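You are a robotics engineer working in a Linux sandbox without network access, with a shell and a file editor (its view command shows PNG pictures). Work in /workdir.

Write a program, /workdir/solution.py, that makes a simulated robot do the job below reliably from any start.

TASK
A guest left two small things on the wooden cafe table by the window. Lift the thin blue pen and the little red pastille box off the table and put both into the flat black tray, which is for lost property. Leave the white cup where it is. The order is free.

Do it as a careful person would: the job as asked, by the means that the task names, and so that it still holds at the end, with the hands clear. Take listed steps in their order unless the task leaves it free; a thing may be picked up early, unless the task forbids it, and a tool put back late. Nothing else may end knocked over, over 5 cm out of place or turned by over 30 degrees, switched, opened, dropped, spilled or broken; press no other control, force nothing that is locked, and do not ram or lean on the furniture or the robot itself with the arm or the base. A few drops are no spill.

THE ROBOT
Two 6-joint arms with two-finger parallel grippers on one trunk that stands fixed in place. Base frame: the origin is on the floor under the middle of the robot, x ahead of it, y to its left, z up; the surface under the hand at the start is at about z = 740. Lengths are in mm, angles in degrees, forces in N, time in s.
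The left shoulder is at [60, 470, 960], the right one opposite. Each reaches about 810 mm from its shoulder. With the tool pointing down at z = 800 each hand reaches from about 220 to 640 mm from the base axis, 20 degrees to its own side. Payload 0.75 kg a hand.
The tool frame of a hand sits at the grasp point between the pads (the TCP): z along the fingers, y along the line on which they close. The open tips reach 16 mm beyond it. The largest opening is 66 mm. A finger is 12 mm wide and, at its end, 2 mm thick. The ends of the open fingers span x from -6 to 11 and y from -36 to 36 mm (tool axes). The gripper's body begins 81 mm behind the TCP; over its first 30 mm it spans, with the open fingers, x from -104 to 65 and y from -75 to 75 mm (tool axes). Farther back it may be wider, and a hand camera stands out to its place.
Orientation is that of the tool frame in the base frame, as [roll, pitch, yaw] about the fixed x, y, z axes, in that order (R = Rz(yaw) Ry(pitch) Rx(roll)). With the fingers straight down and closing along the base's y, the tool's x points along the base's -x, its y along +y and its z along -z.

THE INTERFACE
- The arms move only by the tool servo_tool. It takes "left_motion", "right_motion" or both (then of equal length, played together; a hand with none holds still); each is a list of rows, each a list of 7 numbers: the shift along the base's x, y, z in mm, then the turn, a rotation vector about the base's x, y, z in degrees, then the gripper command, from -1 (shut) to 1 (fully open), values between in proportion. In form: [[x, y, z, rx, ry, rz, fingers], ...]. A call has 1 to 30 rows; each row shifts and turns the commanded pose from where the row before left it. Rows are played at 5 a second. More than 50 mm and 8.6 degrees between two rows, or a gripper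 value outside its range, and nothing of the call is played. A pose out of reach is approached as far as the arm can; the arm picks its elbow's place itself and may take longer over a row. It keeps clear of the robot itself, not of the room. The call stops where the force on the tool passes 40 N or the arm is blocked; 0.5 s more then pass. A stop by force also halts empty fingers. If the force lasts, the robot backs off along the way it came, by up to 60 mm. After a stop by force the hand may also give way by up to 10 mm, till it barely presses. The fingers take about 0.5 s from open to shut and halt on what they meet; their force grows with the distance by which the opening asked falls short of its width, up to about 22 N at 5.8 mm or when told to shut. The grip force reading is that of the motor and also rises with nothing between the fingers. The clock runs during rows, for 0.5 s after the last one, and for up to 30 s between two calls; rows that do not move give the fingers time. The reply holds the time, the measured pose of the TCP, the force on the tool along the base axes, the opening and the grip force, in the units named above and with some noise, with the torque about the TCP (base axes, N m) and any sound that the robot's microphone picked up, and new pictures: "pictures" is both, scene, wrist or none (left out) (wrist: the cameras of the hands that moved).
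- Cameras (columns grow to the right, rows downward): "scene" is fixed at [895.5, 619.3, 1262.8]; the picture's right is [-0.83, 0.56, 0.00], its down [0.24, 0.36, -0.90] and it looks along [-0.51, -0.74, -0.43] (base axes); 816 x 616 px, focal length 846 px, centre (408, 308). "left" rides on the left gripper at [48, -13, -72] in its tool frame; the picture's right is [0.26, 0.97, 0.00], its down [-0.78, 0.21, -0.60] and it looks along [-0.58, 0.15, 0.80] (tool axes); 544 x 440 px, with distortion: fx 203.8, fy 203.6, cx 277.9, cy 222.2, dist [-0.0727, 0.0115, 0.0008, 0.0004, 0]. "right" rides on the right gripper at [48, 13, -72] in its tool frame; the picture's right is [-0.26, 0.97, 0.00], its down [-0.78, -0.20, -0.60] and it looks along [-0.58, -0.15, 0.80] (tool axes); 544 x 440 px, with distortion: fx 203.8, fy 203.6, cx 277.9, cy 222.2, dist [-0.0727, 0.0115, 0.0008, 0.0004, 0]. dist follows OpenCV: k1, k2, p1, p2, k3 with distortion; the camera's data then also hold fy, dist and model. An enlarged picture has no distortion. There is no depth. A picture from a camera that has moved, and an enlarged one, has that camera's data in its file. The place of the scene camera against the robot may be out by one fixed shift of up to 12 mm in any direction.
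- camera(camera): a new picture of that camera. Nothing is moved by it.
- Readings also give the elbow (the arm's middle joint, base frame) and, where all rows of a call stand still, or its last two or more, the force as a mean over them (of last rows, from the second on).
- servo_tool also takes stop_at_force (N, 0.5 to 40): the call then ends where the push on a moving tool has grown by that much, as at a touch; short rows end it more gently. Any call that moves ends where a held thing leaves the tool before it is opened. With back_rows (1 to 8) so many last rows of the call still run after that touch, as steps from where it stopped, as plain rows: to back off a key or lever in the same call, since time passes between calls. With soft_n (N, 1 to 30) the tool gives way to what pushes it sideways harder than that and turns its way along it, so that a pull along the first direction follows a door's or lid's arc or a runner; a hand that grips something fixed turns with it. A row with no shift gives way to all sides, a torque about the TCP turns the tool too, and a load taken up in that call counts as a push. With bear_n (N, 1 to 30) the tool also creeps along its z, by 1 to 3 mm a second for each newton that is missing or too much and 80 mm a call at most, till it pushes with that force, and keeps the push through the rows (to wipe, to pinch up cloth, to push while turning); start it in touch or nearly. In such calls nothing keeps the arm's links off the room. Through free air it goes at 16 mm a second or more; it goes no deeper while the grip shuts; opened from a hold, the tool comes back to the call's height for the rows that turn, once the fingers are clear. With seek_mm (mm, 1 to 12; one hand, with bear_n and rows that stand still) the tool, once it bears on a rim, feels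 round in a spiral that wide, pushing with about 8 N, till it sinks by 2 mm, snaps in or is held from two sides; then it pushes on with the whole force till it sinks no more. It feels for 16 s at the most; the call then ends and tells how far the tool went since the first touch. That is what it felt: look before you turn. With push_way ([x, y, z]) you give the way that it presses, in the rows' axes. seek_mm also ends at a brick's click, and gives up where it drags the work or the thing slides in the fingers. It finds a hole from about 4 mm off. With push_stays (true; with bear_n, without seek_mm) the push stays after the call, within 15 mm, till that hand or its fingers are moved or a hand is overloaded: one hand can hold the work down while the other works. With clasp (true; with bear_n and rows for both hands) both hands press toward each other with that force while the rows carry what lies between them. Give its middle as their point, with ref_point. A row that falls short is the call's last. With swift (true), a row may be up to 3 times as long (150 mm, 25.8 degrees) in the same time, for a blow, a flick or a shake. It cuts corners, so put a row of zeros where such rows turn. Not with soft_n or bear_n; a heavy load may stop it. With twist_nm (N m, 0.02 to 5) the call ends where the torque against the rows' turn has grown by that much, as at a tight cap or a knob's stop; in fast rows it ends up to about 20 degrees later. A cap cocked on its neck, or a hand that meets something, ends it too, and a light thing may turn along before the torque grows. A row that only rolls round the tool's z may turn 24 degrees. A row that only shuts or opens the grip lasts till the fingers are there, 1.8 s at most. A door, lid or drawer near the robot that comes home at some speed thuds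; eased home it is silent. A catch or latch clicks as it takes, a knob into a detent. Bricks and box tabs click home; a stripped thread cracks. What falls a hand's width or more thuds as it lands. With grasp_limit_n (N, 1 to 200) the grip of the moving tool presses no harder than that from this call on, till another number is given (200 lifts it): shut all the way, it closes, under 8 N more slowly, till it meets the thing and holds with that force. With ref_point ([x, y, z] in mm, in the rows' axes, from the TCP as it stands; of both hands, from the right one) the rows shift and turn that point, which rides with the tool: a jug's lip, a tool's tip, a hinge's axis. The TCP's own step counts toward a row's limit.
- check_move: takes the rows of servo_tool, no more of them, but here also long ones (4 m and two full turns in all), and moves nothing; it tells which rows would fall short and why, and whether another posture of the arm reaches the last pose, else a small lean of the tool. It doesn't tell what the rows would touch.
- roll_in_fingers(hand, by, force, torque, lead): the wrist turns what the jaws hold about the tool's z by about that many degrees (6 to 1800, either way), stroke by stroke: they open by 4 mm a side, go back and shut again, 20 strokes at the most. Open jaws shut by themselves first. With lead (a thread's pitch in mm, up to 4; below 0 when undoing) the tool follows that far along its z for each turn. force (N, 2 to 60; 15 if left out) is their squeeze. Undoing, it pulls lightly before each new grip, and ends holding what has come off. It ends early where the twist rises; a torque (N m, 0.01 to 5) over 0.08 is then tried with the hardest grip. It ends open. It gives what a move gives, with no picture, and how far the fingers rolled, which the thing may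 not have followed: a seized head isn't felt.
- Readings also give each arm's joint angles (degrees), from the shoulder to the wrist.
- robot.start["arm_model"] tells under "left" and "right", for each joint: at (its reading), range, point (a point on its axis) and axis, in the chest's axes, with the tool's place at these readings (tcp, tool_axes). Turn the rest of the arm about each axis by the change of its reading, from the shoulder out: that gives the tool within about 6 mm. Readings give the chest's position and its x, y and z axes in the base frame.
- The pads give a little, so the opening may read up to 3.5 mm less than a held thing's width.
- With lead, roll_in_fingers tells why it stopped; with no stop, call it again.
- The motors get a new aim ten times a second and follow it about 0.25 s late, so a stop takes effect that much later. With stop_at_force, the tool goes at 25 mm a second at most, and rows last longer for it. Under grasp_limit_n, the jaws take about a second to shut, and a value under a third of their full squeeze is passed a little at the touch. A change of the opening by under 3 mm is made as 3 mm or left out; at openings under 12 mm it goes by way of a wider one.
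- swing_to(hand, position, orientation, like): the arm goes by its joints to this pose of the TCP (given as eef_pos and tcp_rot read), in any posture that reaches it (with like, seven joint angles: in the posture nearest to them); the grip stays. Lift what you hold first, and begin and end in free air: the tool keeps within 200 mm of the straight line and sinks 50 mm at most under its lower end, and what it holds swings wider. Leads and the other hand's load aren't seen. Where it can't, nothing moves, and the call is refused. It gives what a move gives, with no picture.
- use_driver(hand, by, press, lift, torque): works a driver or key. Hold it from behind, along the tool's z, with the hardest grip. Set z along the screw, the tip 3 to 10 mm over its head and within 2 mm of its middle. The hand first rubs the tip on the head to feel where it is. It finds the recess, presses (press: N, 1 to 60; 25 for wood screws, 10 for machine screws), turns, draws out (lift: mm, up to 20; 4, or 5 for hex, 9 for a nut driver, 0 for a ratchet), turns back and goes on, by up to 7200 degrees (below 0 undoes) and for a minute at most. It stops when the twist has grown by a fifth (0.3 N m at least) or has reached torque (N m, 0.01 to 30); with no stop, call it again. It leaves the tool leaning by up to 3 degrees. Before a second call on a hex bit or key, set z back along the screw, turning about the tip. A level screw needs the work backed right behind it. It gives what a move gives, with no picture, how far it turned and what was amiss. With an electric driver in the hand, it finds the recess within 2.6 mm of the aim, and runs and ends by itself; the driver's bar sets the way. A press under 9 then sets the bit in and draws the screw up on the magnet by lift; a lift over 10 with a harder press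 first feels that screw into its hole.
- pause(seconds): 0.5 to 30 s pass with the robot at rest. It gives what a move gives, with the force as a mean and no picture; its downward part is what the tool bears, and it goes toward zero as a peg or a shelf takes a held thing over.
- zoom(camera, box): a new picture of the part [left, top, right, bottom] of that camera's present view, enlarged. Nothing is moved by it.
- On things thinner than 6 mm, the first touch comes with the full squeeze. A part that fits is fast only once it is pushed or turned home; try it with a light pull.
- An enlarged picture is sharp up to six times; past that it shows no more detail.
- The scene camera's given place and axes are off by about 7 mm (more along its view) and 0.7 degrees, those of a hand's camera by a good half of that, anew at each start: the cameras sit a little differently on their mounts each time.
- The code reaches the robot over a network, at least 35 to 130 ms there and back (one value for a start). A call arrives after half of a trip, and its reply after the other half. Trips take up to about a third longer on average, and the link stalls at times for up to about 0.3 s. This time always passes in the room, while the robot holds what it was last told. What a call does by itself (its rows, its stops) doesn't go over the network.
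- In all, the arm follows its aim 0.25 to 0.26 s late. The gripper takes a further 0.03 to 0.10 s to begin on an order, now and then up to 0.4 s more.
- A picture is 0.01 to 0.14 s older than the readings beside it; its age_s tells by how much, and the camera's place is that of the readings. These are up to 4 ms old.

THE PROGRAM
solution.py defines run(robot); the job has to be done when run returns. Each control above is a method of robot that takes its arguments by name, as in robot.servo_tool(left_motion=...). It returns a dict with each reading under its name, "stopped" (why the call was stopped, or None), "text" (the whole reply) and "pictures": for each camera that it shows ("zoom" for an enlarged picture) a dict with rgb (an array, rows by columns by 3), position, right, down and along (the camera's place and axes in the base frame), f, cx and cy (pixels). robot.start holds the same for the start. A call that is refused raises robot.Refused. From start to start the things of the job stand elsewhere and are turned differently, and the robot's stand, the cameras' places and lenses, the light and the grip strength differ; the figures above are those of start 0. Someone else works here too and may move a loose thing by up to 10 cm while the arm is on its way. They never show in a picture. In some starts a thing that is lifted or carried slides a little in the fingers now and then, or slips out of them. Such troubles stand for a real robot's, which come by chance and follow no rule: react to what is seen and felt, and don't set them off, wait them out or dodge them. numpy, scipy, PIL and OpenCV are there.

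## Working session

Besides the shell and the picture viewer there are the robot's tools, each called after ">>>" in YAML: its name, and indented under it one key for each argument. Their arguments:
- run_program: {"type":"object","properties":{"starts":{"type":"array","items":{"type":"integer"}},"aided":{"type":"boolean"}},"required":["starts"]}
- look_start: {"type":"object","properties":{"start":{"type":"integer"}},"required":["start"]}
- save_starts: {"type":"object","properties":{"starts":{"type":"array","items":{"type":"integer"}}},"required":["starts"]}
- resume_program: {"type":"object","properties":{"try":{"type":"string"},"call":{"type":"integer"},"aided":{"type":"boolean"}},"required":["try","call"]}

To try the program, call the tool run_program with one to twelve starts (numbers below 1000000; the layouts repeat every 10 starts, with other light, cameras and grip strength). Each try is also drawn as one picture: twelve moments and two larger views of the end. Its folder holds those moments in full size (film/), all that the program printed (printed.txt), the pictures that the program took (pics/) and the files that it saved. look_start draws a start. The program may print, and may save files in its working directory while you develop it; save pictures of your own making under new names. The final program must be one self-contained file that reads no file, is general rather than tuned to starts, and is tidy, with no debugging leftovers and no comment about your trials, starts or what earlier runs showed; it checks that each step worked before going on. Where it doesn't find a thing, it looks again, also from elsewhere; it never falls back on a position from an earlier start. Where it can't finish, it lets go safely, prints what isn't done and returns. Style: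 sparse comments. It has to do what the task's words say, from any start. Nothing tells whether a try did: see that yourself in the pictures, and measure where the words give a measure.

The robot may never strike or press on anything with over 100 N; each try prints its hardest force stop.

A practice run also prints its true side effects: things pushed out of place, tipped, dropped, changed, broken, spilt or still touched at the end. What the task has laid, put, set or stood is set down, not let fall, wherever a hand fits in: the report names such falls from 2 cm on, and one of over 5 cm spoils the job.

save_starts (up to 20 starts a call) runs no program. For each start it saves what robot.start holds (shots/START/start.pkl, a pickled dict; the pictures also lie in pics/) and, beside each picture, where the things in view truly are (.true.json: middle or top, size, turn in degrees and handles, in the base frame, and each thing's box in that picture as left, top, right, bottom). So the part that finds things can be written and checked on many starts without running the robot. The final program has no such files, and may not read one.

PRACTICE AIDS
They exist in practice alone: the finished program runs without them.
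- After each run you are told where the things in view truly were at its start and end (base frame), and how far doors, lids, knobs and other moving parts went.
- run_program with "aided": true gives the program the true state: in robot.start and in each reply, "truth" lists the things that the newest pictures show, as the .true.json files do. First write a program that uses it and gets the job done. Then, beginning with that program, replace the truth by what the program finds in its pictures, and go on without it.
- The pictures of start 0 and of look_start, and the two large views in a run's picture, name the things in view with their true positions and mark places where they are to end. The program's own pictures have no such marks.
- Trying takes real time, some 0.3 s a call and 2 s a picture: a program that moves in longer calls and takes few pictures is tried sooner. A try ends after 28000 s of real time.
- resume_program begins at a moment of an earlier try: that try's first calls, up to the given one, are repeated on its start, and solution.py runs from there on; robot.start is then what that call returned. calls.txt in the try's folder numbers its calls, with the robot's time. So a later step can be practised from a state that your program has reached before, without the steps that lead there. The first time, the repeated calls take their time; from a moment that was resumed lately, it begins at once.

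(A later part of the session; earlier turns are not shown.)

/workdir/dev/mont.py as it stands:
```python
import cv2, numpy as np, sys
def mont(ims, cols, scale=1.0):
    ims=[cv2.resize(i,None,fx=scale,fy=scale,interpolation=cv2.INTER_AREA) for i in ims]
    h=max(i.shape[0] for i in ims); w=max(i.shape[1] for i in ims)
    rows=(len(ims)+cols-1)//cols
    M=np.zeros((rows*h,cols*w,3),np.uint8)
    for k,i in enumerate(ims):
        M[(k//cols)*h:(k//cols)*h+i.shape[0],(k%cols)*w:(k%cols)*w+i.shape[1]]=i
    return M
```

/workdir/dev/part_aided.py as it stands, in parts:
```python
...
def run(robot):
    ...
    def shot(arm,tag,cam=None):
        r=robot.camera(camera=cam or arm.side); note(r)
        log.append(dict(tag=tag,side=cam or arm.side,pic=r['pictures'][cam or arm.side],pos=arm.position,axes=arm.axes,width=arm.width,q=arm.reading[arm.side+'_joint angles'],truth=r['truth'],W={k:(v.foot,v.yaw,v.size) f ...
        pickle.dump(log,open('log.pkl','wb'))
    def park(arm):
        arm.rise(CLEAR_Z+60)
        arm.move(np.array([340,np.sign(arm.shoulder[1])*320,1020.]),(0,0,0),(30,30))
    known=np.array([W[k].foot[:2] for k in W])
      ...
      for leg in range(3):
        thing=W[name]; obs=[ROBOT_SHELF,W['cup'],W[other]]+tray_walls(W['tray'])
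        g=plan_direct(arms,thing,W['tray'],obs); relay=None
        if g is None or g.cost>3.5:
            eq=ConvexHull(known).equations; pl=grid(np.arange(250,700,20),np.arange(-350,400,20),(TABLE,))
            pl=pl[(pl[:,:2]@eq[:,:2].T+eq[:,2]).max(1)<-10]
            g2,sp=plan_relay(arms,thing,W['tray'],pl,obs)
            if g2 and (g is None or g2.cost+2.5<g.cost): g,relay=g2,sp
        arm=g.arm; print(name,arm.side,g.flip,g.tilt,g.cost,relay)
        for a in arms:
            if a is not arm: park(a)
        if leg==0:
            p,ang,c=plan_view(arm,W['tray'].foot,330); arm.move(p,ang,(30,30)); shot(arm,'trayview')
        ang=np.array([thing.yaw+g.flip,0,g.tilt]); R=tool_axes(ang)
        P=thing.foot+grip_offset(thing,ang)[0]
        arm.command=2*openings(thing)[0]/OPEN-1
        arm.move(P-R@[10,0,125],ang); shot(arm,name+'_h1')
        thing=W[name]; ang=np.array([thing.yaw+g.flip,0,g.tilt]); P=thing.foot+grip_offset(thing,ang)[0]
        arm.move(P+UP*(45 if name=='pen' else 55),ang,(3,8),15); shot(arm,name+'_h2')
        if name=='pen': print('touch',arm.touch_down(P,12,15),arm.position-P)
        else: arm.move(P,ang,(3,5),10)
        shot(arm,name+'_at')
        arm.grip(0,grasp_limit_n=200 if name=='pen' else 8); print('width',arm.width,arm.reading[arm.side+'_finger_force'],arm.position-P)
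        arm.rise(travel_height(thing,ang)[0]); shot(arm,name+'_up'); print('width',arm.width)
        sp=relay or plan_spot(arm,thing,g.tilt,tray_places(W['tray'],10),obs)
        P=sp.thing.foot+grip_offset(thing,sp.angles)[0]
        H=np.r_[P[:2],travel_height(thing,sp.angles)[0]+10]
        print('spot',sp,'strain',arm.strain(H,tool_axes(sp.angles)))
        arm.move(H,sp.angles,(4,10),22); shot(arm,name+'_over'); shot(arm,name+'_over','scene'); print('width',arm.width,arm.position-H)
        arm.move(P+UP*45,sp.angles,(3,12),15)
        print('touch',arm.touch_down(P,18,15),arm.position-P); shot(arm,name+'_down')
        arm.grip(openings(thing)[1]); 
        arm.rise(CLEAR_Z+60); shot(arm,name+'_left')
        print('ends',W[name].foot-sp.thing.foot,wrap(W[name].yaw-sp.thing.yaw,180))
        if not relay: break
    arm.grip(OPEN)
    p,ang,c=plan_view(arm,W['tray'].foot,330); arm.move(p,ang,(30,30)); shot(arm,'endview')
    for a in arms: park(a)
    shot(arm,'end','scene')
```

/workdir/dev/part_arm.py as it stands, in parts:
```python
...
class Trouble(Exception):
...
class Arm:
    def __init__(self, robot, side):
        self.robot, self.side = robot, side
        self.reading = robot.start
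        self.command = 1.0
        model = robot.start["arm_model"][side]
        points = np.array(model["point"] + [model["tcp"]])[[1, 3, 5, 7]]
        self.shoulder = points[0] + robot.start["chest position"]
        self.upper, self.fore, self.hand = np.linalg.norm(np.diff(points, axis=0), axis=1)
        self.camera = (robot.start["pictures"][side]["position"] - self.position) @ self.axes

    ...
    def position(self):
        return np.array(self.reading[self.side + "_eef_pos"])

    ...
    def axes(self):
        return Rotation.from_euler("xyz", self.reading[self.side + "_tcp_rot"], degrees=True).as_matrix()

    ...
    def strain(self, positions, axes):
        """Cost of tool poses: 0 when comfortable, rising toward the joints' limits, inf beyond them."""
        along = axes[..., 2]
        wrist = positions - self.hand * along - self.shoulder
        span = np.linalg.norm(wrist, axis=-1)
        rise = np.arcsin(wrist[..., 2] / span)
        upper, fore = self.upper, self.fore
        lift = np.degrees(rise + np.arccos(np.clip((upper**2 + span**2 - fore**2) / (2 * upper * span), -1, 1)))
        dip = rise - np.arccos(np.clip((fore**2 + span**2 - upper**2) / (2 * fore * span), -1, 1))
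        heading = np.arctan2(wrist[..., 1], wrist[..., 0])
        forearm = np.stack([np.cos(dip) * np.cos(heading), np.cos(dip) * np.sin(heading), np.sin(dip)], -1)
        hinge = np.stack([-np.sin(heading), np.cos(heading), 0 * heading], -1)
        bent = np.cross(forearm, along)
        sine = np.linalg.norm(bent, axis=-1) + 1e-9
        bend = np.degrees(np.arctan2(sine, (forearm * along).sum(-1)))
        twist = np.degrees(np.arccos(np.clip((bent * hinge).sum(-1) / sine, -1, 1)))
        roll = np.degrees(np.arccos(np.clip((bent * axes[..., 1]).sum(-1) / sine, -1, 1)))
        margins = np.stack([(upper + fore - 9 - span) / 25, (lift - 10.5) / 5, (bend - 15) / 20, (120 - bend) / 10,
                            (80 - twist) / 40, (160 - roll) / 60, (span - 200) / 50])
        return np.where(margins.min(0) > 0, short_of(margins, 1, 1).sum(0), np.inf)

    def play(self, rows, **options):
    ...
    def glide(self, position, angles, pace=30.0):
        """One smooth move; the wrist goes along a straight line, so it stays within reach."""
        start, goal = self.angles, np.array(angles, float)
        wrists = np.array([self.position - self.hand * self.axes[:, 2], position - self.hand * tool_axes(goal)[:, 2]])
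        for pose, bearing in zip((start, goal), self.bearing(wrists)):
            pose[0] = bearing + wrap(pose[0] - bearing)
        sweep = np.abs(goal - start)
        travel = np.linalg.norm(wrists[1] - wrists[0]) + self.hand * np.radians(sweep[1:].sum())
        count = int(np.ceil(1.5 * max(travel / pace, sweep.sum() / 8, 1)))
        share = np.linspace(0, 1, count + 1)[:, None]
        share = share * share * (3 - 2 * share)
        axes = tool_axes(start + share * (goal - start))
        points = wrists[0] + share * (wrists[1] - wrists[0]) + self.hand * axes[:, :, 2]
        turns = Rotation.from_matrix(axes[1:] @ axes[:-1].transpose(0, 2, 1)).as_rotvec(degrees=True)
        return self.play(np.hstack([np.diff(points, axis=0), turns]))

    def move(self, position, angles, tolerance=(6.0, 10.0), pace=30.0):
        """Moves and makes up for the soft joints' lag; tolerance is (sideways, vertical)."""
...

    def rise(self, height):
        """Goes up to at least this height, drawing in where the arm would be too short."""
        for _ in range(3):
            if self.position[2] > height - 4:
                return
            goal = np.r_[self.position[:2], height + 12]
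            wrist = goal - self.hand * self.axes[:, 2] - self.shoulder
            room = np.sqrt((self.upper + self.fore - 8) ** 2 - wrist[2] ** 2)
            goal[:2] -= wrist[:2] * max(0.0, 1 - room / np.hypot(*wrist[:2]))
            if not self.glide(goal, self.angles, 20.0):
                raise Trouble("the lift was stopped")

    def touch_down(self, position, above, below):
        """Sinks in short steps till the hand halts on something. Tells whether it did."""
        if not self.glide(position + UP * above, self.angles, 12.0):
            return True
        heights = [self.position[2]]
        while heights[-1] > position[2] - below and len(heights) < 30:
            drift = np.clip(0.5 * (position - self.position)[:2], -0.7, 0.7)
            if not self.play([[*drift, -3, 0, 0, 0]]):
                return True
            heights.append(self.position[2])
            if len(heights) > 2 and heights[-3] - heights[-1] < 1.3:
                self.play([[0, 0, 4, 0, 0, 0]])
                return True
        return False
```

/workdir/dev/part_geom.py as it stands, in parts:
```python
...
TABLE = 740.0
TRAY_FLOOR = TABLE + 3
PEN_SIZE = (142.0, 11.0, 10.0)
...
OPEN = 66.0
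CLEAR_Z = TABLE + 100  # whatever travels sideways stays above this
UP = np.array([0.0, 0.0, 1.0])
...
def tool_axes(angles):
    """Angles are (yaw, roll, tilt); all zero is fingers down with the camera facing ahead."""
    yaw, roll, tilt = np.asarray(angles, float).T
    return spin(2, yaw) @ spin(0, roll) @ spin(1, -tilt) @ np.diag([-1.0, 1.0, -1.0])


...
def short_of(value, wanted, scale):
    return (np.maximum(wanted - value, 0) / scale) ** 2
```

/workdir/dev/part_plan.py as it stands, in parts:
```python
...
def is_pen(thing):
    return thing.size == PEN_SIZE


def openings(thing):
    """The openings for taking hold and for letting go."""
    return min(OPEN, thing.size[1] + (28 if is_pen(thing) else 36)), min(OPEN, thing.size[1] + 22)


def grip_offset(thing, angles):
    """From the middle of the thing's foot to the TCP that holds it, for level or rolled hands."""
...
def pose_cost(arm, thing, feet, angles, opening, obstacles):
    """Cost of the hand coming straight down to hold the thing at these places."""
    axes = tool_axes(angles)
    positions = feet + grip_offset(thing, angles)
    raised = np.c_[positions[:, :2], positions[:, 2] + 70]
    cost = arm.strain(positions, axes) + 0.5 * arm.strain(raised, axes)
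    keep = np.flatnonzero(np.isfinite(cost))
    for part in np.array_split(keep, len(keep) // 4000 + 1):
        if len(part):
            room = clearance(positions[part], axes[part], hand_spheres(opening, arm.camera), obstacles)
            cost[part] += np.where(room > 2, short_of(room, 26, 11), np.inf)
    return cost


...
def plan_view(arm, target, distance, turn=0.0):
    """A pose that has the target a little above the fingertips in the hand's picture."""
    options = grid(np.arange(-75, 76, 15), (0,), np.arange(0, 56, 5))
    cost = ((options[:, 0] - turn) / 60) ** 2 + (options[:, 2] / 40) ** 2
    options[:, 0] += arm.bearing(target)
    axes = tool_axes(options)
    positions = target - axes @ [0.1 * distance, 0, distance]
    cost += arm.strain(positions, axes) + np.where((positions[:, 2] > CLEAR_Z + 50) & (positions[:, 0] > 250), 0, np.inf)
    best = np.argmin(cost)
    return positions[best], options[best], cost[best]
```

View /workdir/runs/005_start5/film.png

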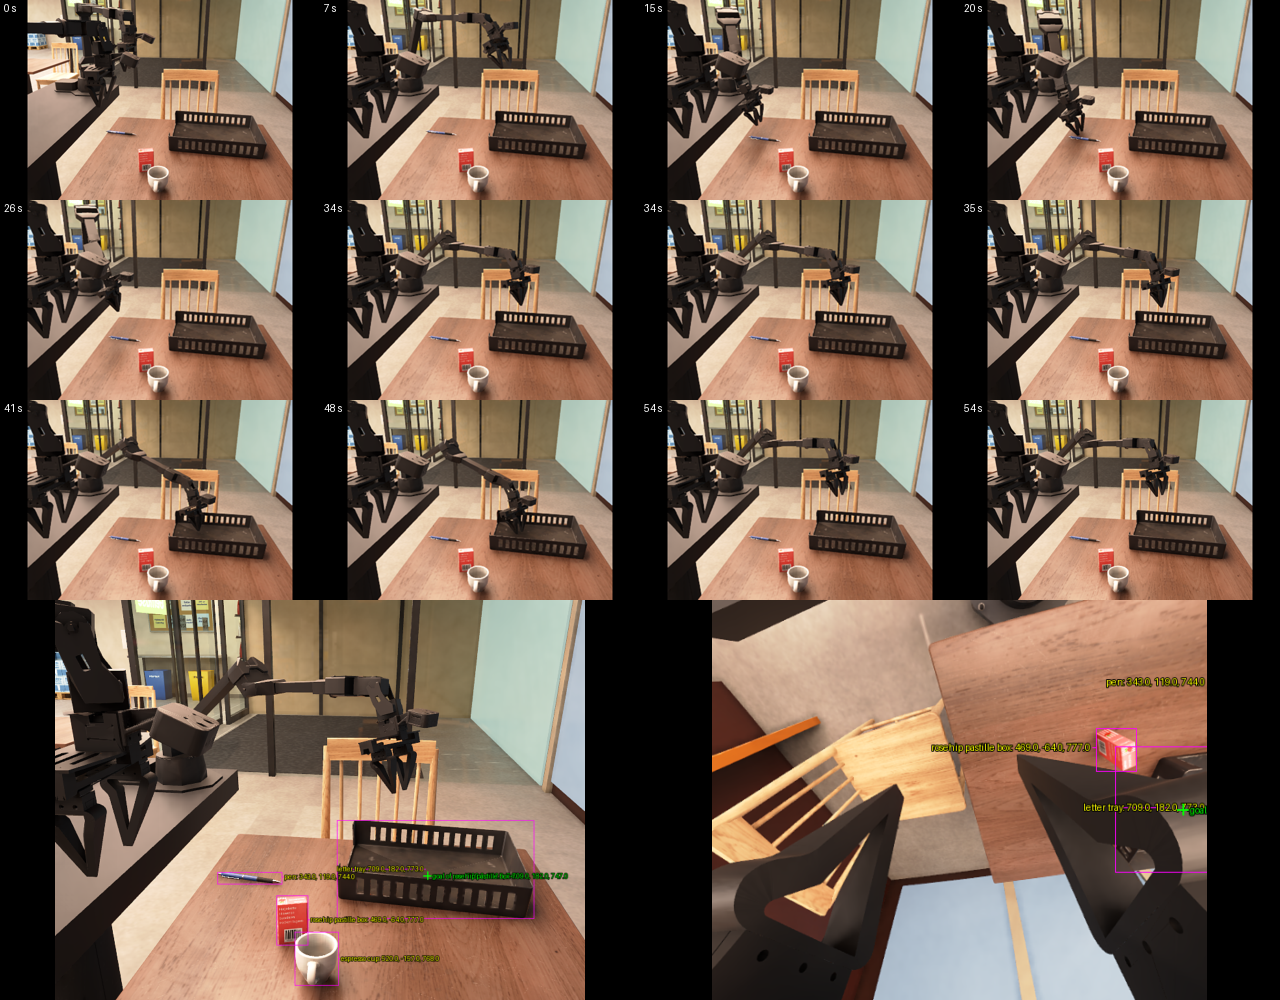

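```bash
cd /workdir/dev; cat > show.py <<'E'
import pickle,sys,cv2,numpy as np
from mont import mont
def show(run,tags=None,cols=4,scale=.8,out='m1.png'):
    log=pickle.load(open(f'/workdir/runs/{run}/log.pkl','rb')); ims=[]
    for k,e in enumerate(log):
        if tags and not any(t in e['tag'] for t in tags): continue
        if e['side']=='scene' and not tags: continue
        i=cv2.resize(e['pic']['rgb'][...,::-1].copy(),(544,440)); cv2.putText(i,f"{k} {e['tag']}",(10,430),0,.9,(0,255,0),2); ims.append(i)
    cv2.imwrite(out,mont(ims,cols,scale))
if __name__=='__main__': show(sys.argv[1],sys.argv[2:])
E
python3 show.py 005_start0; python3 -c "
import pickle
for e in pickle.load(open('../runs/005_start5/log.pkl','rb')): print(e['tag'],e['pos'],e['q'],e['W']['pen'][:2])
for e in pickle.load(open('../runs/005_start0/log.pkl','rb'))[5:10]: print(e['tag'],e['pos'],[t for t in e['truth'] if t['name']=='pen'])
"
```

```text
trayview [ 579.3  232.4 1038.6] [24.4, 23.2, 0.0, 66.8, 0.6, 60.6, -0.6] (array([314., 168., 740.]), -6.0)
pen_h1 [281.1 172.2 882.7] [62.7, 6.0, 0.0, 121.5, -25.6, 44.2, 73.9] (array([314., 168., 740.]), -6.0)
pen_h2 [309.3 169.9 806. ] [58.1, 18.7, 0.0, 121.8, -31.5, 30.4, 77.9] (array([343., 119., 736.]), -8.0)
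pen_at [312.3 168.8 760.1] [58.0, 26.5, 0.0, 121.4, -40.4, 24.6, 87.6] (array([343., 119., 736.]), -8.0)
pen_up [310.1 169.5 879.8] [58.0, 9.6, 0.0, 116.4, -21.8, 45.3, 66.5] (array([343., 119., 736.]), -8.0)
pen_over [649.7 211.9 877.5] [21.7, 54.5, 0.0, 39.4, 6.9, 67.0, -19.6] (array([343., 119., 736.]), -8.0)
pen_over [649.7 211.9 877.5] [21.7, 54.5, 0.0, 39.4, 6.9, 67.0, -19.6] (array([343., 119., 736.]), -8.0)
pen_down [647.3 211.2 759.8] [22.0, 62.3, 0.0, 47.0, 7.2, 51.8, -20.9] (array([343., 119., 736.]), -8.0)
pen_left [644.1 211.8 911.8] [22.0, 57.3, 0.0, 26.8, 5.9, 79.8, -17.6] (array([343., 119., 736.]), -8.0)
pen_over [620.2 124.1 871.8] [{'name': 'pen', 'centre': [617.0, 117.0, 860.0], 'size': [142.0, 12.0, 10.0], 'yaw': -156.0, 'tilt': 19, 'foot_top_z': [853.0, 868.0]}]
pen_over [620.2 124.1 871.8] [{'name': 'pen', 'centre': [617.0, 117.0, 860.0], 'size': [142.0, 12.0, 10.0], 'yaw': -156.0, 'tilt': 19, 'foot_top_z': [853.0, 868.0]}]
pen_down [622.3 122.4 771.6] [{'name': 'pen', 'centre': [619.0, 115.0, 760.0], 'size': [142.0, 12.0, 10.0], 'yaw': -156.0, 'tilt': 19, 'foot_top_z': [752.0, 767.0]}]
pen_left [619.7 123.1 915. ] [{'name': 'pen', 'centre': [619.0, 115.0, 749.0], 'size': [142.0, 12.0, 10.0], 'yaw': -156.0, 'tilt': 18, 'foot_top_z': [742.0, 755.0]}]
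trayview [ 505.6  -62.6 1027.6] [{'name': 'pen', 'centre': [619.0, 115.0, 749.0], 'size': [142.0, 12.0, 10.0], 'yaw': -156.0, 'tilt': 18, 'foot_top_z': [742.0, 755.0]}]
```

View /workdir/dev/m1.png

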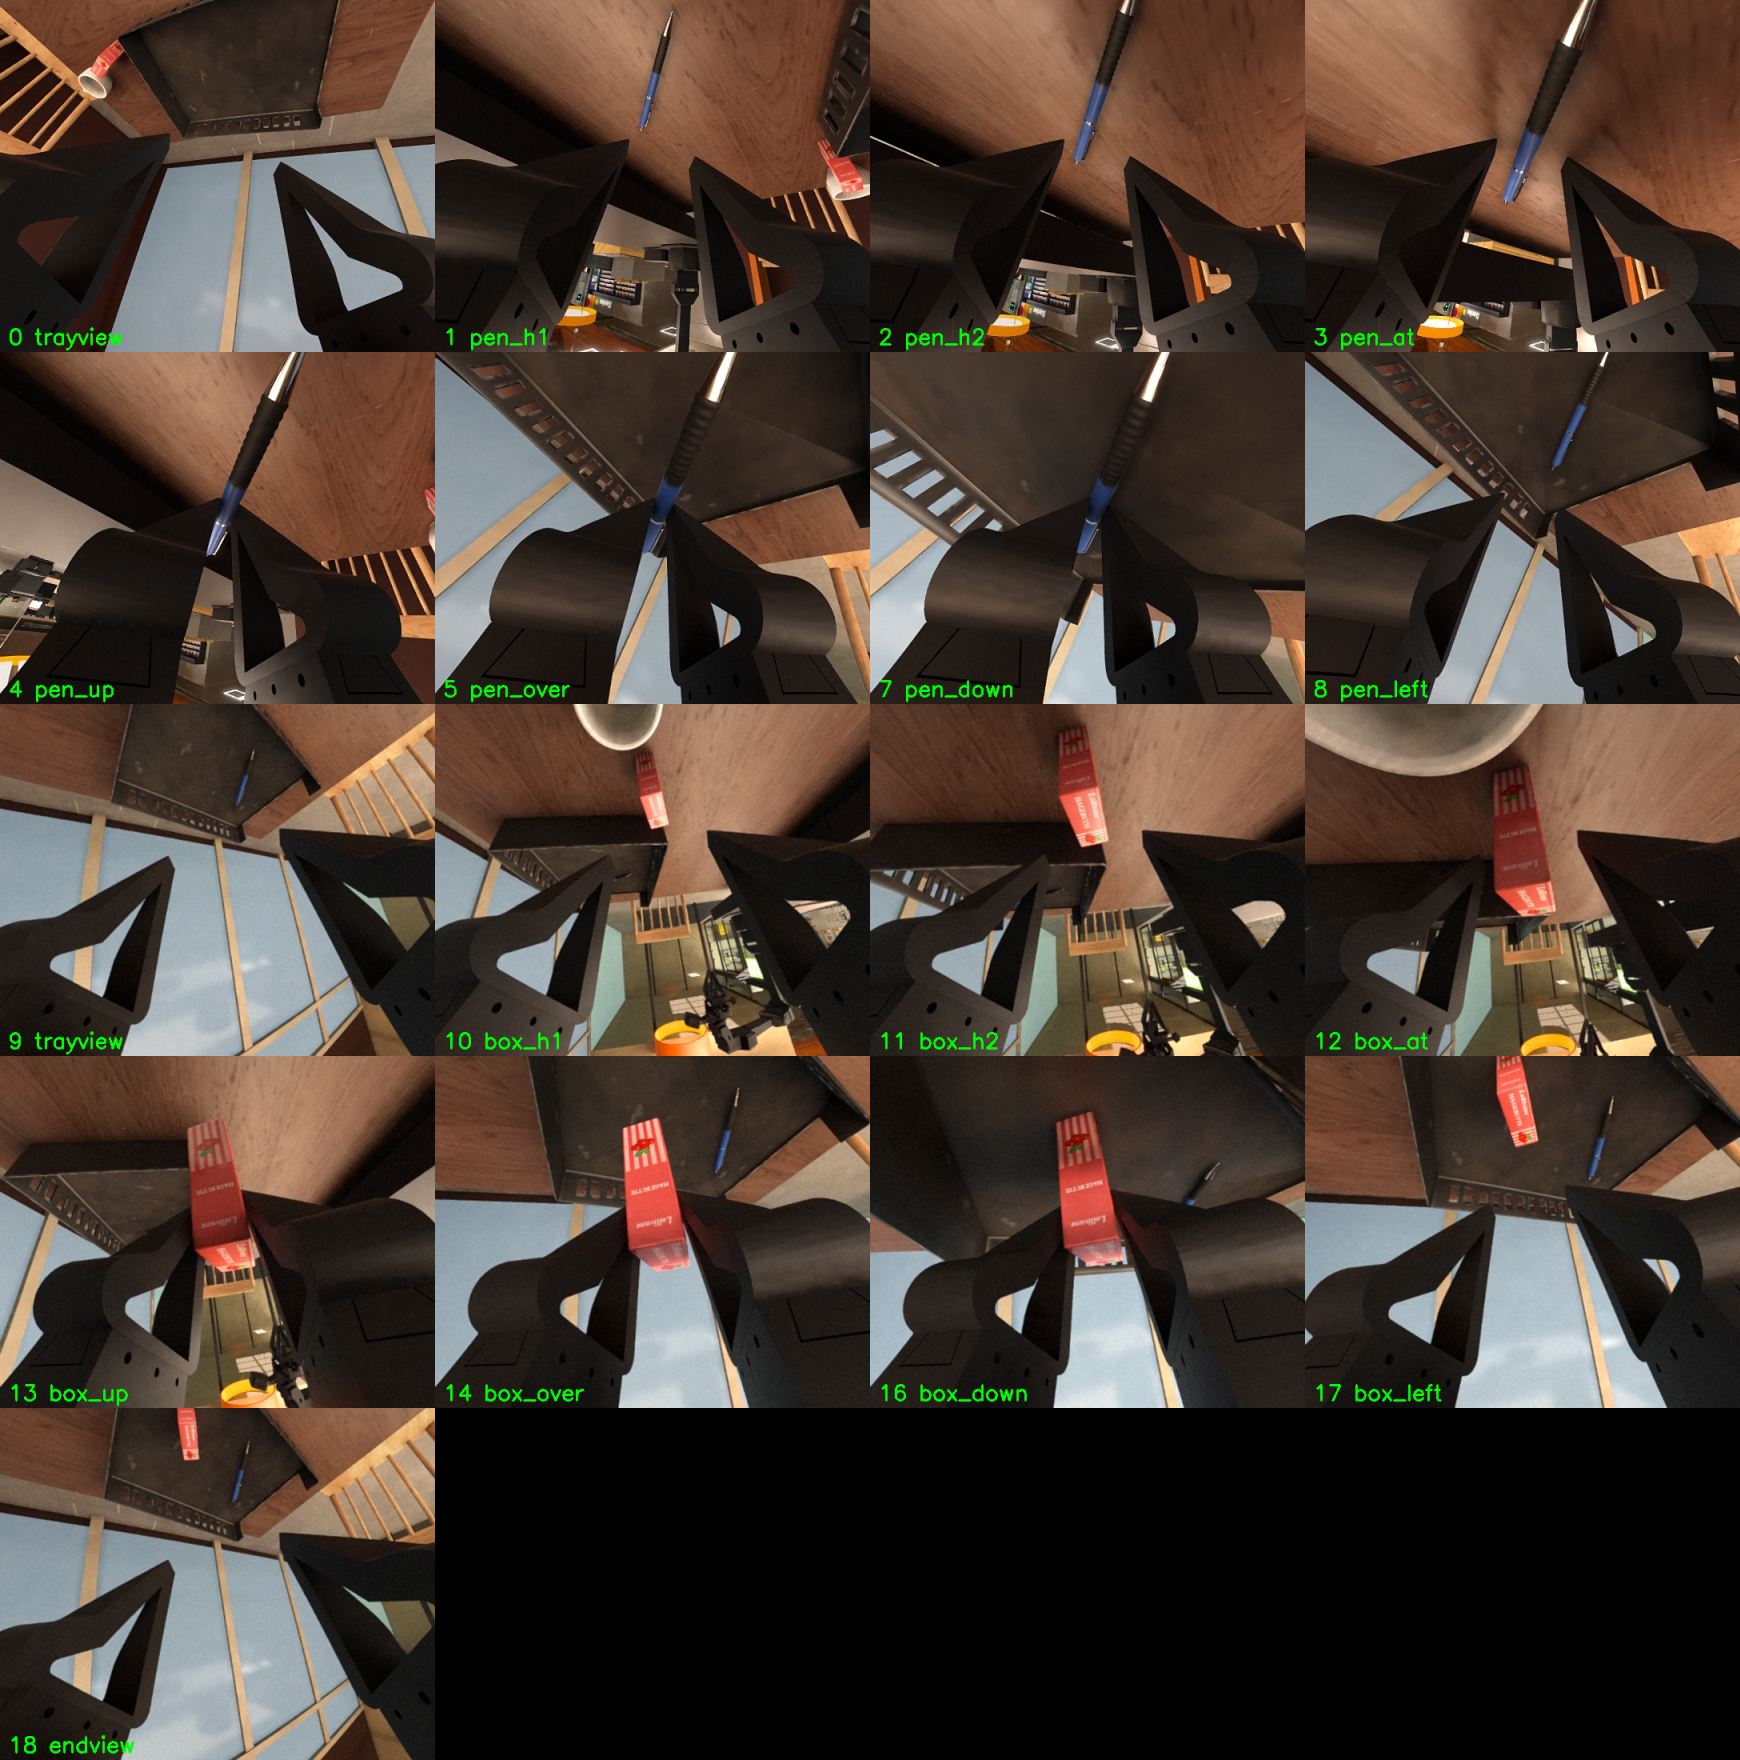

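```bash
cd /workdir/dev; python3 - <<'E'
s=open('part_arm.py').read()
s=s.replace("""        self.camera = (robot""","""        self.reach = self.upper + self.fore - 14
        self.camera = (robot""")
s=s.replace("(upper + fore - 9 - span) / 25","(self.reach - span) / 22")
a=s.index("    def rise(");b=s.index("    def touch_down")
s=s[:a]+'''    def rise(self, height):
        """Goes straight up in stages to at least this height, drawing in only where the arm is too short."""
        place, angles = self.position[:2], self.angles
        for stage in (28, 45, 120, 120, 120):
            if self.position[2] > height - 4:
                return
            goal = np.r_[place, min(height + 8, self.position[2] + stage)]
            wrist = goal - self.hand * self.axes[:, 2] - self.shoulder
            room = np.sqrt(max(self.reach**2 - wrist[2] ** 2, 0))
            goal[:2] -= wrist[:2] * max(0.0, 1 - room / np.hypot(*wrist[:2]))
            if not self.glide(goal, angles, 15.0):
                raise Trouble("the lift was stopped")

'''+s[b:]
s=s.replace("""            heights.append(self.position[2])
""","""            heights.append(self.position[2])
            print('   td',self.position-position,self.reading[self.side+'_wrist_force']) #DBG
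""")
open('part_arm.py','w').write(s)
s=open('part_plan.py').read()
s=s.replace("positions = target - axes @ [0.1 * distance, 0, distance]","positions = target - axes @ [48 - 0.2 * (distance + 72), 0, distance]")
s=s.replace("short_of(room, 26, 11)","short_of(room, 32, 13)")
open('part_plan.py','w').write(s)
s=open('part_aided.py').read()
s=s.replace("330","400")
s=s.replace("""        thing=W[name]; ang=np.array([thing.yaw+g.flip,0,g.tilt]); P=thing.foot+grip_offset(thing,ang)[0]
        arm.move(P+UP*(45 if name=='pen' else 55),ang,(3,8),15); shot(arm,name+'_h2')
""","""        for k in range(3):
            thing=W[name]; thing.foot[2]=TABLE; ang=np.array([thing.yaw+g.flip,0,g.tilt]); P=thing.foot+grip_offset(thing,ang)[0]
            arm.move(P+UP*(45 if name=='pen' else 55),ang,(3,8),15); shot(arm,name+'_h2')
            if np.linalg.norm((W[name].foot-thing.foot)[:2])<5: break
            print('MOVED',W[name].foot-thing.foot); arm.rise(870)
""")
s=s.replace("arm.rise(CLEAR_Z+60); shot","arm.rise(CLEAR_Z+(60 if name=='box' else 35)); shot")
s=s.replace("        arm.rise(CLEAR_Z+60)\n","        arm.rise(CLEAR_Z+35)\n")
s=s.replace("print('ends',","print('tray',W['tray'].foot,W['tray'].yaw,'ends',")
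s=s.replace("print('spot',sp,","print('spot',sp.thing.foot,sp.angles,round(sp.cost,1),")
s=s.replace("g.cost,relay)","round(g.cost,1),relay is not None)")
open('part_aided.py','w').write(s)
E
cat part_geom.py part_arm.py part_plan.py part_aided.py > ../solution.py
```

```text
(no output)
```

>>> run_program:
  starts: [1,4,5,8]
  aided: true

```text
start 1: the program ran to its end; ended at 114 s after 83 calls; force stops 0; side effects: none; picture: runs/006_start1/film.png
truly, at the start (base frame, mm): pen middle [363.0, 272.0, 745.0], turned 19.0 degrees; letter tray middle [687.0, 120.0, 772.0], turned 2.0 degrees; rosehip pastille box middle [313.0, -34.0, 777.0], turned -116.0 degrees; espresso cup middle [470.0, -175.0, 768.0], turned -90.0 degrees
truly, at the end (base frame, mm): pen middle [674.0, 178.0, 748.0], turned 34.0 degrees; letter tray middle [679.0, 128.0, 772.0], turned 3.0 degrees; rosehip pastille box middle [615.0, 222.0, 781.0], turned 19.0 degrees; espresso cup middle [470.0, -175.0, 768.0], turned -90.0 degrees
pen left 0.0 20.0 3.2 False
   td [0.2 1.1 7.4] [-7.5, 4.8, 6.2]
   td [0.6 0.9 5. ] [-7.2, 7.2, 7.0]
   td [0.6 0.8 2.3] [-7.2, 6.3, 6.7]
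   td [0.8 0.7 1.5] [-10.4, 8.5, 14.5]
   td [1.1 0.3 1.4] [-13.7, 10.5, 23.3]
touch True [0.9 0.5 1.4]
width 8.7 33.1 [0.8 2.3 1.4]
width 8.7
spot [674.1 177.6 743. ] [ 30.8 -24.   20. ] 2.4 strain 0.22993220099767508
width 8.7 [ 1.7 -2.9  4.1]
   td [ 0.4 -0.1 17.3] [4.3, -2.2, 5.6]
   td [-1.   0.8 11.1] [-9.3, 4.3, 4.2]
   td [-1.7  1.3  5.8] [-21.8, 11.2, 6.2]
   td [-1.4  0.9  3.4] [-23.5, 12.2, 6.2]
   td [0.4 0.4 2.8] [-22.1, 11.9, 6.6]
   td [ 1.2 -0.1  2.7] [-20.9, 10.6, 9.0]
touch True [ 1.2 -0.1  2.6]
tray [679. 128. 740.] 3.0 ends [-0.1  0.4 -3. ] 3.1847863332407087
box left 0.0 20.0 0.7 False
width 21.6 7.4 [-1.3 -0.8 -1.5]
width 21.3
spot [619.7 225.3 743. ] [16.1  0.  20. ] 0.1 strain 0.10000389021323776
width 21.3 [ 0.2  0.7 -5.6]
   td [-0.2 -1.2 19.2] [3.9, -2.0, 5.7]
   td [-0.3 -1.6 15.6] [3.2, -2.5, 5.2]
   td [-0.3 -1.7 11.7] [3.5, -2.6, 4.7]
   td [-1.  -0.9  8.6] [4.0, -3.6, 4.7]
   td [-0.5 -0.2  5.9] [3.2, -2.8, 5.4]
   td [-0.3 -0.2  5.8] [-12.7, 5.1, 6.8]
   td [-0.  -0.9  5.5] [-14.9, 6.6, 8.5]
touch True [ 0.4 -1.   5.5]
tray [679. 128. 740.] 3.0 ends [-4.7 -3.3  1. ] 2.935008578097154

start 4: the program ran to its end; ended at 171 s after 128 calls; force stops 0; side effects: none; picture: runs/006_start4/film.png
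truly, at the start (base frame, mm): pen middle [287.0, 145.0, 745.0], turned -77.0 degrees; letter tray middle [628.0, 100.0, 772.0], turned 12.0 degrees; rosehip pastille box middle [333.0, -189.0, 777.0], turned -171.0 degrees; espresso cup middle [520.0, -251.0, 768.0], turned -90.0 degrees
truly, at the end (base frame, mm): pen middle [607.0, 71.0, 748.0], turned -109.0 degrees; letter tray middle [615.0, 105.0, 772.0], turned 13.0 degrees; rosehip pastille box middle [540.0, 186.0, 781.0], turned -99.0 degrees; espresso cup middle [520.0, -251.0, 768.0], turned -90.0 degrees
pen left 0.0 0.0 0.8 False
   td [-2.   0.6  8.7] [1.4, -2.4, 5.6]
   td [-3.   1.8  4.1] [-3.7, 4.6, 6.2]
   td [-3.4  2.5  0. ] [-5.9, 6.8, 5.4]
   td [-3.1  2.5 -0.3] [-12.2, 16.6, 12.1]
   td [-2.8  2.3 -0.5] [-14.6, 17.8, 19.1]
touch True [-2.9  2.4 -0.5]
width 8.7 21.9 [ 0.2  3.2 -0.9]
width 8.7
spot [605.3 154.5 743. ] [-123.1   16.     0. ] 0.5 strain 0.2578619967483431
width 8.7 [ 1.2  2.5 -9.3]
   td [ 1.7 -1.  19.4] [8.5, -3.6, 3.8]
   td [ 1.4 -0.7 17.1] [6.4, -3.3, 4.4]
   td [ 0.6 -0.4 13.7] [7.0, -3.8, 5.1]
   td [ 0.8 -0.1 11.4] [6.4, -2.7, 4.1]
   td [ 0.2 -0.   8.4] [6.0, -3.2, 5.2]
   td [-0.3  0.3  5.1] [2.8, -1.5, 4.3]
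   td [-0.6  0.5  1.5] [3.2, -1.9, 3.8]
   td [-0.3  0.3  0.1] [-4.8, 3.1, 6.3]
   td [ 0.1 -0.  -1. ] [-9.0, 5.4, 9.8]
   td [ 0.6 -0.3 -1.1] [-20.3, 12.1, 11.4]
touch True [ 0.6 -0.3 -1.2]
tray [615. 105. 740.] 13.0 ends [-14.3   5.5  -3. ] 11.073478267401129
box right 180.0 0.0 0.9 True
width 22.2 6.6 [-0.8  1.4 -1.5]
width 22.2
spot [330. -10. 740.] [123.4   0.    0. ] 0.2 strain 0.0
width 22.1 [ 0.   0.8 -2.2]
   td [ 1.6  2.3 19.9] [2.3, 5.2, 5.4]
   td [ 0.6  1.  16. ] [2.8, 5.2, 5.8]
   td [ 0.5  0.8 13.9] [2.7, 5.1, 5.0]
   td [ 0.   0.  10.1] [3.6, 6.1, 4.7]
   td [-0.2 -0.2  6.9] [1.0, 4.1, 4.9]
   td [0.3 0.1 4.4] [1.6, 3.4, 4.4]
   td [-0.1  0.2  0.8] [2.7, 6.1, 4.8]
   td [ 0.2 -0.3 -1.3] [-2.9, -3.8, 6.0]
   td [ 0.5 -0.4 -1.8] [-2.8, -3.0, 8.6]
   td [ 0.7  0.1 -1.8] [-3.1, -5.1, 12.1]
touch True [ 0.7  0.1 -1.8]
tray [615. 105. 740.] 13.0 ends [ 6. -7.  0.] 0.6095238398478955
box left 0.0 10.0 0.5 False
width 21.4 6.6 [ 0.8  2.4 -1. ]
width 21.4
spot [539.7 190.5 743. ] [-108.3    0.    10. ] 0.3 strain 0.0
width 21.4 [ 2.   0.1 -2.6]
   td [ 0.7 -0.3 15.4] [5.3, -2.9, 4.7]
   td [-0.2  0.2 12. ] [6.4, -3.4, 4.9]
   td [-0.6  0.2  8.1] [0.6, 0.3, 3.9]
   td [-0.   0.1  6.1] [6.2, -3.5, 5.4]
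   td [-0.2  0.3  2.5] [6.1, -2.5, 3.9]
   td [-0.   0.3  0.8] [0.0, -0.5, 6.5]
   td [-0.  -1.7 -0.2] [0.4, 0.7, 6.9]
   td [ 0.4 -2.4 -0.6] [0.9, 0.2, 8.3]
   td [ 1.7 -2.5 -0.8] [-0.3, 2.9, 12.1]
touch True [ 1.6 -2.5 -0.9]
tray [615. 105. 740.] 13.0 ends [ 0.3 -4.5  1. ] 9.324018795530975

start 5: the program crashed; ended at 66 s after 47 calls; force stops 1, the hardest at 40 N; side effects: none; picture: runs/006_start5/film.png
truly, at the start (base frame, mm): pen middle [314.0, 168.0, 745.0], turned -6.0 degrees; letter tray middle [706.0, 176.0, 772.0], turned -92.0 degrees; rosehip pastille box middle [469.0, -64.0, 777.0], turned -163.0 degrees; espresso cup middle [520.0, -157.0, 768.0], turned -90.0 degrees
truly, at the end (base frame, mm): pen middle [643.0, 205.0, 748.0], turned 35.0 degrees; letter tray middle [696.0, 184.0, 773.0], turned -93.0 degrees; rosehip pastille box middle [469.0, -64.0, 777.0], turned -163.0 degrees; espresso cup middle [520.0, -157.0, 768.0], turned -90.0 degrees
pen left 0.0 10.0 1.6 False
MOVED [ 53. -56.  -4.]
   td [ 1.8 -2.6 10.6] [1.8, -2.7, 5.0]
   td [ 1.4 -1.9  8.5] [2.4, -3.9, 6.4]
   td [ 1.4 -2.   5.3] [2.5, -3.6, 4.5]
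   td [ 1.  -0.9  2.4] [3.1, -4.1, 6.0]
   td [ 1.1 -1.   2.1] [6.1, -8.7, 12.7]
   td [ 1.1 -1.2  2.1] [5.3, -6.4, 16.9]
touch True [ 1.1 -1.1  2.1]
width 8.7 32.7 [2.8 3.2 1.8]
width 8.7
spot [648.7 199.7 743. ] [ 35.5 -16.   10. ] 1.1 strain 0.8157140037861642
width 8.7 [ 2.2 -1.   5.6]
   td [-1.5  0.9 14.8] [-5.4, 2.7, 5.2]
   td [-2.1  1.4  9. ] [-19.0, 8.8, 5.0]
   td [-2.5  1.3  3.5] [-30.4, 13.0, 5.3]
   td [-2.2  1.4  1.4] [-29.1, 14.8, 5.2]
   td [-0.4  0.5  1.4] [-28.6, 14.0, 6.6]
   td [ 1.  -0.2  1.4] [-27.4, 13.3, 8.7]
touch True [ 1.5 -0.4  1.4]
tray [696. 184. 740.] -93.0 ends [-5.7  5.3 -3. ] -0.5360075273483176
box right 180.0 10.0 5.3 True
stopped: stopped in row 3 (left hand): the force on the tool passed its limit at 40 N (the readings are from after the stop); the commanded pose is now the measured one
Traceback (most recent call last):
  File "solution.py", line 404, in run
    if a is not arm: park(a)
                     ~~~~^^^
  File "solution.py", line 391, in park
    arm.move(np.array([340,np.sign(arm.shoulder[1])*320,1020.]),(0,0,0),(30,30))
    ~~~~~~~~^^^^^^^^^^^^^^^^^^^^^^^^^^^^^^^^^^^^^^^^^^^^^^^^^^^^^^^^^^^^^^^^^^^^
  File "solution.py", line 197, in move
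    raise Trouble("the move was stopped")
<run_path>.Trouble: the move was stopped

start 8: the program ran to its end; ended at 116 s after 85 calls; force stops 0; side effects: none; picture: runs/006_start8/film.png
truly, at the start (base frame, mm): pen middle [358.0, 274.0, 745.0], turned -89.0 degrees; letter tray middle [720.0, 224.0, 772.0], turned 149.0 degrees; rosehip pastille box middle [320.0, -49.0, 777.0], turned 176.0 degrees; espresso cup middle [547.0, -121.0, 768.0], turned -90.0 degrees
truly, at the end (base frame, mm): pen middle [668.0, 153.0, 748.0], turned -10.0 degrees; letter tray middle [719.0, 234.0, 772.0], turned 148.0 degrees; rosehip pastille box middle [660.0, 232.0, 781.0], turned 156.0 degrees; espresso cup middle [547.0, -121.0, 768.0], turned -90.0 degrees
pen left 0.0 30.0 3.9 False
   td [-1.1 -1.   9. ] [-8.0, 2.6, 6.7]
   td [-0.2 -0.7  6.6] [-8.6, 2.5, 6.5]
   td [-0.1 -0.1  3.4] [-6.8, 1.3, 7.1]
   td [-0.   0.2 -0. ] [-6.5, 0.7, 6.8]
   td [ 0.4  0.1 -0.6] [-9.9, 6.1, 13.3]
   td [ 1.   0.5 -0.9] [-12.1, 8.9, 22.0]
touch True [ 0.6  0.7 -1. ]
width 9.0 24.8 [-0.1 -0.  -0.8]
width 8.8
spot [673.8 147.1 743. ] [ -5.4 -16.   30. ] 1.5 strain 0.43479242746390967
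width 8.8 [ 3.  -0.2  3.6]
   td [-3.2  1.1 10.9] [-23.5, 10.9, 4.2]
   td [-2.7  1.3  7.8] [-21.4, 11.0, 5.3]
   td [-0.2 -0.2  6.7] [-23.4, 12.0, 5.6]
   td [ 1.7 -1.   6.6] [-14.7, 7.0, 6.5]
touch True [ 1.8 -1.   6.6]
tray [719. 234. 740.] 148.0 ends [-5.8  5.9 -2. ] -4.565826072061526
box left 180.0 25.0 0.5 False
width 21.6 6.7 [ 0.7  2.7 -3.5]
width 21.4
spot [662.7 225.6 743. ] [-19.7   0.   25. ] 0.0 strain 0.1781778934832312
width 21.4 [ -1.2   1.6 -10.5]
   td [ 1.6  0.2 21. ] [3.8, -1.8, 4.7]
   td [ 0.5  0.9 16. ] [3.3, -1.4, 5.8]
   td [ 0.4  0.7 13.4] [-0.3, 1.3, 5.0]
   td [ 0.2  0.9 11.2] [3.8, -1.6, 4.4]
   td [-0.7  1.5  5.5] [-12.9, 5.7, 5.6]
   td [0.4 1.  5.3] [-3.4, 1.6, 6.1]
   td [0.8 0.8 5.2] [-19.4, 8.9, 7.5]
touch True [0.9 0.8 5.2]
tray [719. 234. 740.] 148.0 ends [-2.7  6.4  1. ] -4.304328087747649
```

```bash
cd /workdir/dev; python3 -c "
import pickle,numpy as np
np.set_printoptions(precision=0,suppress=True)
for r in ('006_start1','006_start4','006_start5','006_start8'):
  print(r)
  for e in pickle.load(open(f'../runs/{r}/log.pkl','rb')):
    if e['side']!='scene' and e['tag'] in ('pen_over','pen_down','pen_left'): print('  ',e['tag'],e['pos'],e['q'],e['W']['tray'][:2],[(t['centre'],t['foot_top_z']) for t in e['truth'] if t['name']=='pen'])
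"
```

```text
006_start1
   pen_over [671. 178. 883.] [27.0, 53.2, 0.0, 44.4, -6.4, 51.1, 64.9] (array([687., 120., 740.]), 2.0) [([677.0, 176.0, 873.0], [864.0, 881.0])]
   pen_down [671. 181. 762.] [26.7, 62.9, 0.0, 48.7, -7.6, 37.6, 66.8] (array([687., 120., 740.]), 2.0) [([676.0, 179.0, 752.0], [743.0, 761.0])]
   pen_left [677. 177. 885.] [26.8, 54.4, 0.0, 42.0, -6.0, 51.5, 64.2] (array([679., 128., 740.]), 3.0) [([674.0, 178.0, 748.0], [740.0, 756.0])]
006_start4
   pen_over [603. 157. 864.] [29.6, 53.1, 0.0, 43.7, 1.1, 67.9, -94.1] (array([628., 100., 740.]), 12.0) [([604.0, 157.0, 856.0], [844.0, 869.0])]
   pen_down [602. 154. 757.] [30.1, 60.4, 0.0, 50.6, 0.6, 52.5, -93.0] (array([628., 100., 740.]), 12.0) [([604.0, 155.0, 750.0], [740.0, 760.0])]
   pen_left [609. 150. 884.] [30.1, 53.4, 0.0, 39.9, 0.6, 69.3, -92.8] (array([615., 105., 740.]), 13.0) [([591.0, 160.0, 748.0], [740.0, 756.0])]
006_start5
   pen_over [649. 201. 880.] [24.8, 55.3, 0.0, 37.3, -0.9, 67.8, 62.3] (array([706., 176., 740.]), -92.0) [([651.0, 198.0, 869.0], [861.0, 876.0])]
   pen_down [648. 202. 761.] [24.8, 64.1, 0.0, 42.7, -1.1, 54.8, 62.2] (array([706., 176., 740.]), -92.0) [([651.0, 200.0, 750.0], [742.0, 758.0])]
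   pen_left [647. 202. 885.] [24.8, 54.9, 0.0, 37.0, -1.0, 68.9, 61.9] (array([696., 184., 740.]), -93.0) [([643.0, 205.0, 748.0], [740.0, 756.0])]
006_start8
   pen_over [673. 151. 886.] [27.6, 57.2, 0.0, 36.3, -0.2, 54.1, 25.8] (array([720., 224., 740.]), 149.0) [([672.0, 149.0, 868.0], [861.0, 876.0])]
   pen_down [671. 150. 767.] [26.9, 64.7, 0.0, 45.2, 4.3, 36.3, 23.0] (array([720., 224., 740.]), 149.0) [([671.0, 147.0, 750.0], [743.0, 757.0])]
   pen_left [676. 147. 882.] [27.0, 57.3, 0.0, 37.5, 3.0, 51.1, 24.7] (array([719., 234., 740.]), 148.0) [([668.0, 153.0, 748.0], [741.0, 756.0])]
```

```bash
cd /workdir/dev; python3 - <<'E'
s=open('part_arm.py').read()
s=s.replace("self.reach = self.upper + self.fore - 14","self.reach = self.upper + self.fore - 18")
a=s.index("        sweep = np.abs(goal - start)");b=s.index("        turns = Rotation.from_matrix")
s=s[:a]+'''
        def path(share):
            axes = tool_axes(start + share[:, None] * (goal - start))
            wrist = wrists[0] + share[:, None] * (wrists[1] - wrists[0])
            return axes, wrist, wrist + self.hand * axes[:, :, 2]

        share = np.linspace(0, 1, 101)
        _, wrist, points = path(share)
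        stretch = np.linalg.norm(wrist - self.shoulder, axis=1) / (self.upper + self.fore)
        elbow = 2 * np.degrees(np.arccos(np.minimum(stretch, 1)))
        effort = np.maximum(np.linalg.norm(np.diff(points, axis=0), axis=1) / pace, np.abs(np.diff(elbow)) / (pace / 6))
        effort = np.r_[0, np.cumsum(np.maximum(effort, np.abs(goal - start).sum() / 750 + 1e-6))]
        clock = np.linspace(0, 1, int(np.ceil(1.5 * max(effort[-1], 1))) + 1)
        axes, _, points = path(np.interp(clock * clock * (3 - 2 * clock) * effort[-1], effort, share))
'''+s[b:]
s=s.replace("self.play([[0, 0, 4, 0, 0, 0]])","self.play([[0, 0, ease, 0, 0, 0]])").replace("def touch_down(self, position, above, below):","def touch_down(self, position, above, below, ease=5.0):")
s=s.replace("""            print('   td',self.position-position,self.reading[self.side+'_wrist_force']) #DBG
""","")
open('part_arm.py','w').write(s)
s=open('part_plan.py').read()
s=s.replace("""    return min(OPEN, thing.size[1] + (28 if is_pen(thing) else 36)), min(OPEN, thing.size[1] + 22)""","""    return (40.0, 18.0) if is_pen(thing) else (min(OPEN, thing.size[1] + 36), min(OPEN, thing.size[1] + 26))""")
open('part_plan.py','w').write(s)
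s=open('part_aided.py').read()
s=s.replace("arm.touch_down(P,18,15)","arm.touch_down(P,18,15,10 if name=='pen' else 5)")
open('part_aided.py','w').write(s)
s=open('part_geom.py').read()
s=s.replace("TRAY_FLOOR = TABLE + 3","TRAY_FLOOR = TABLE + 3.5")
open('part_geom.py','w').write(s)
E
cat part_geom.py part_arm.py part_plan.py part_aided.py > ../solution.py
```

```text
(no output)
```

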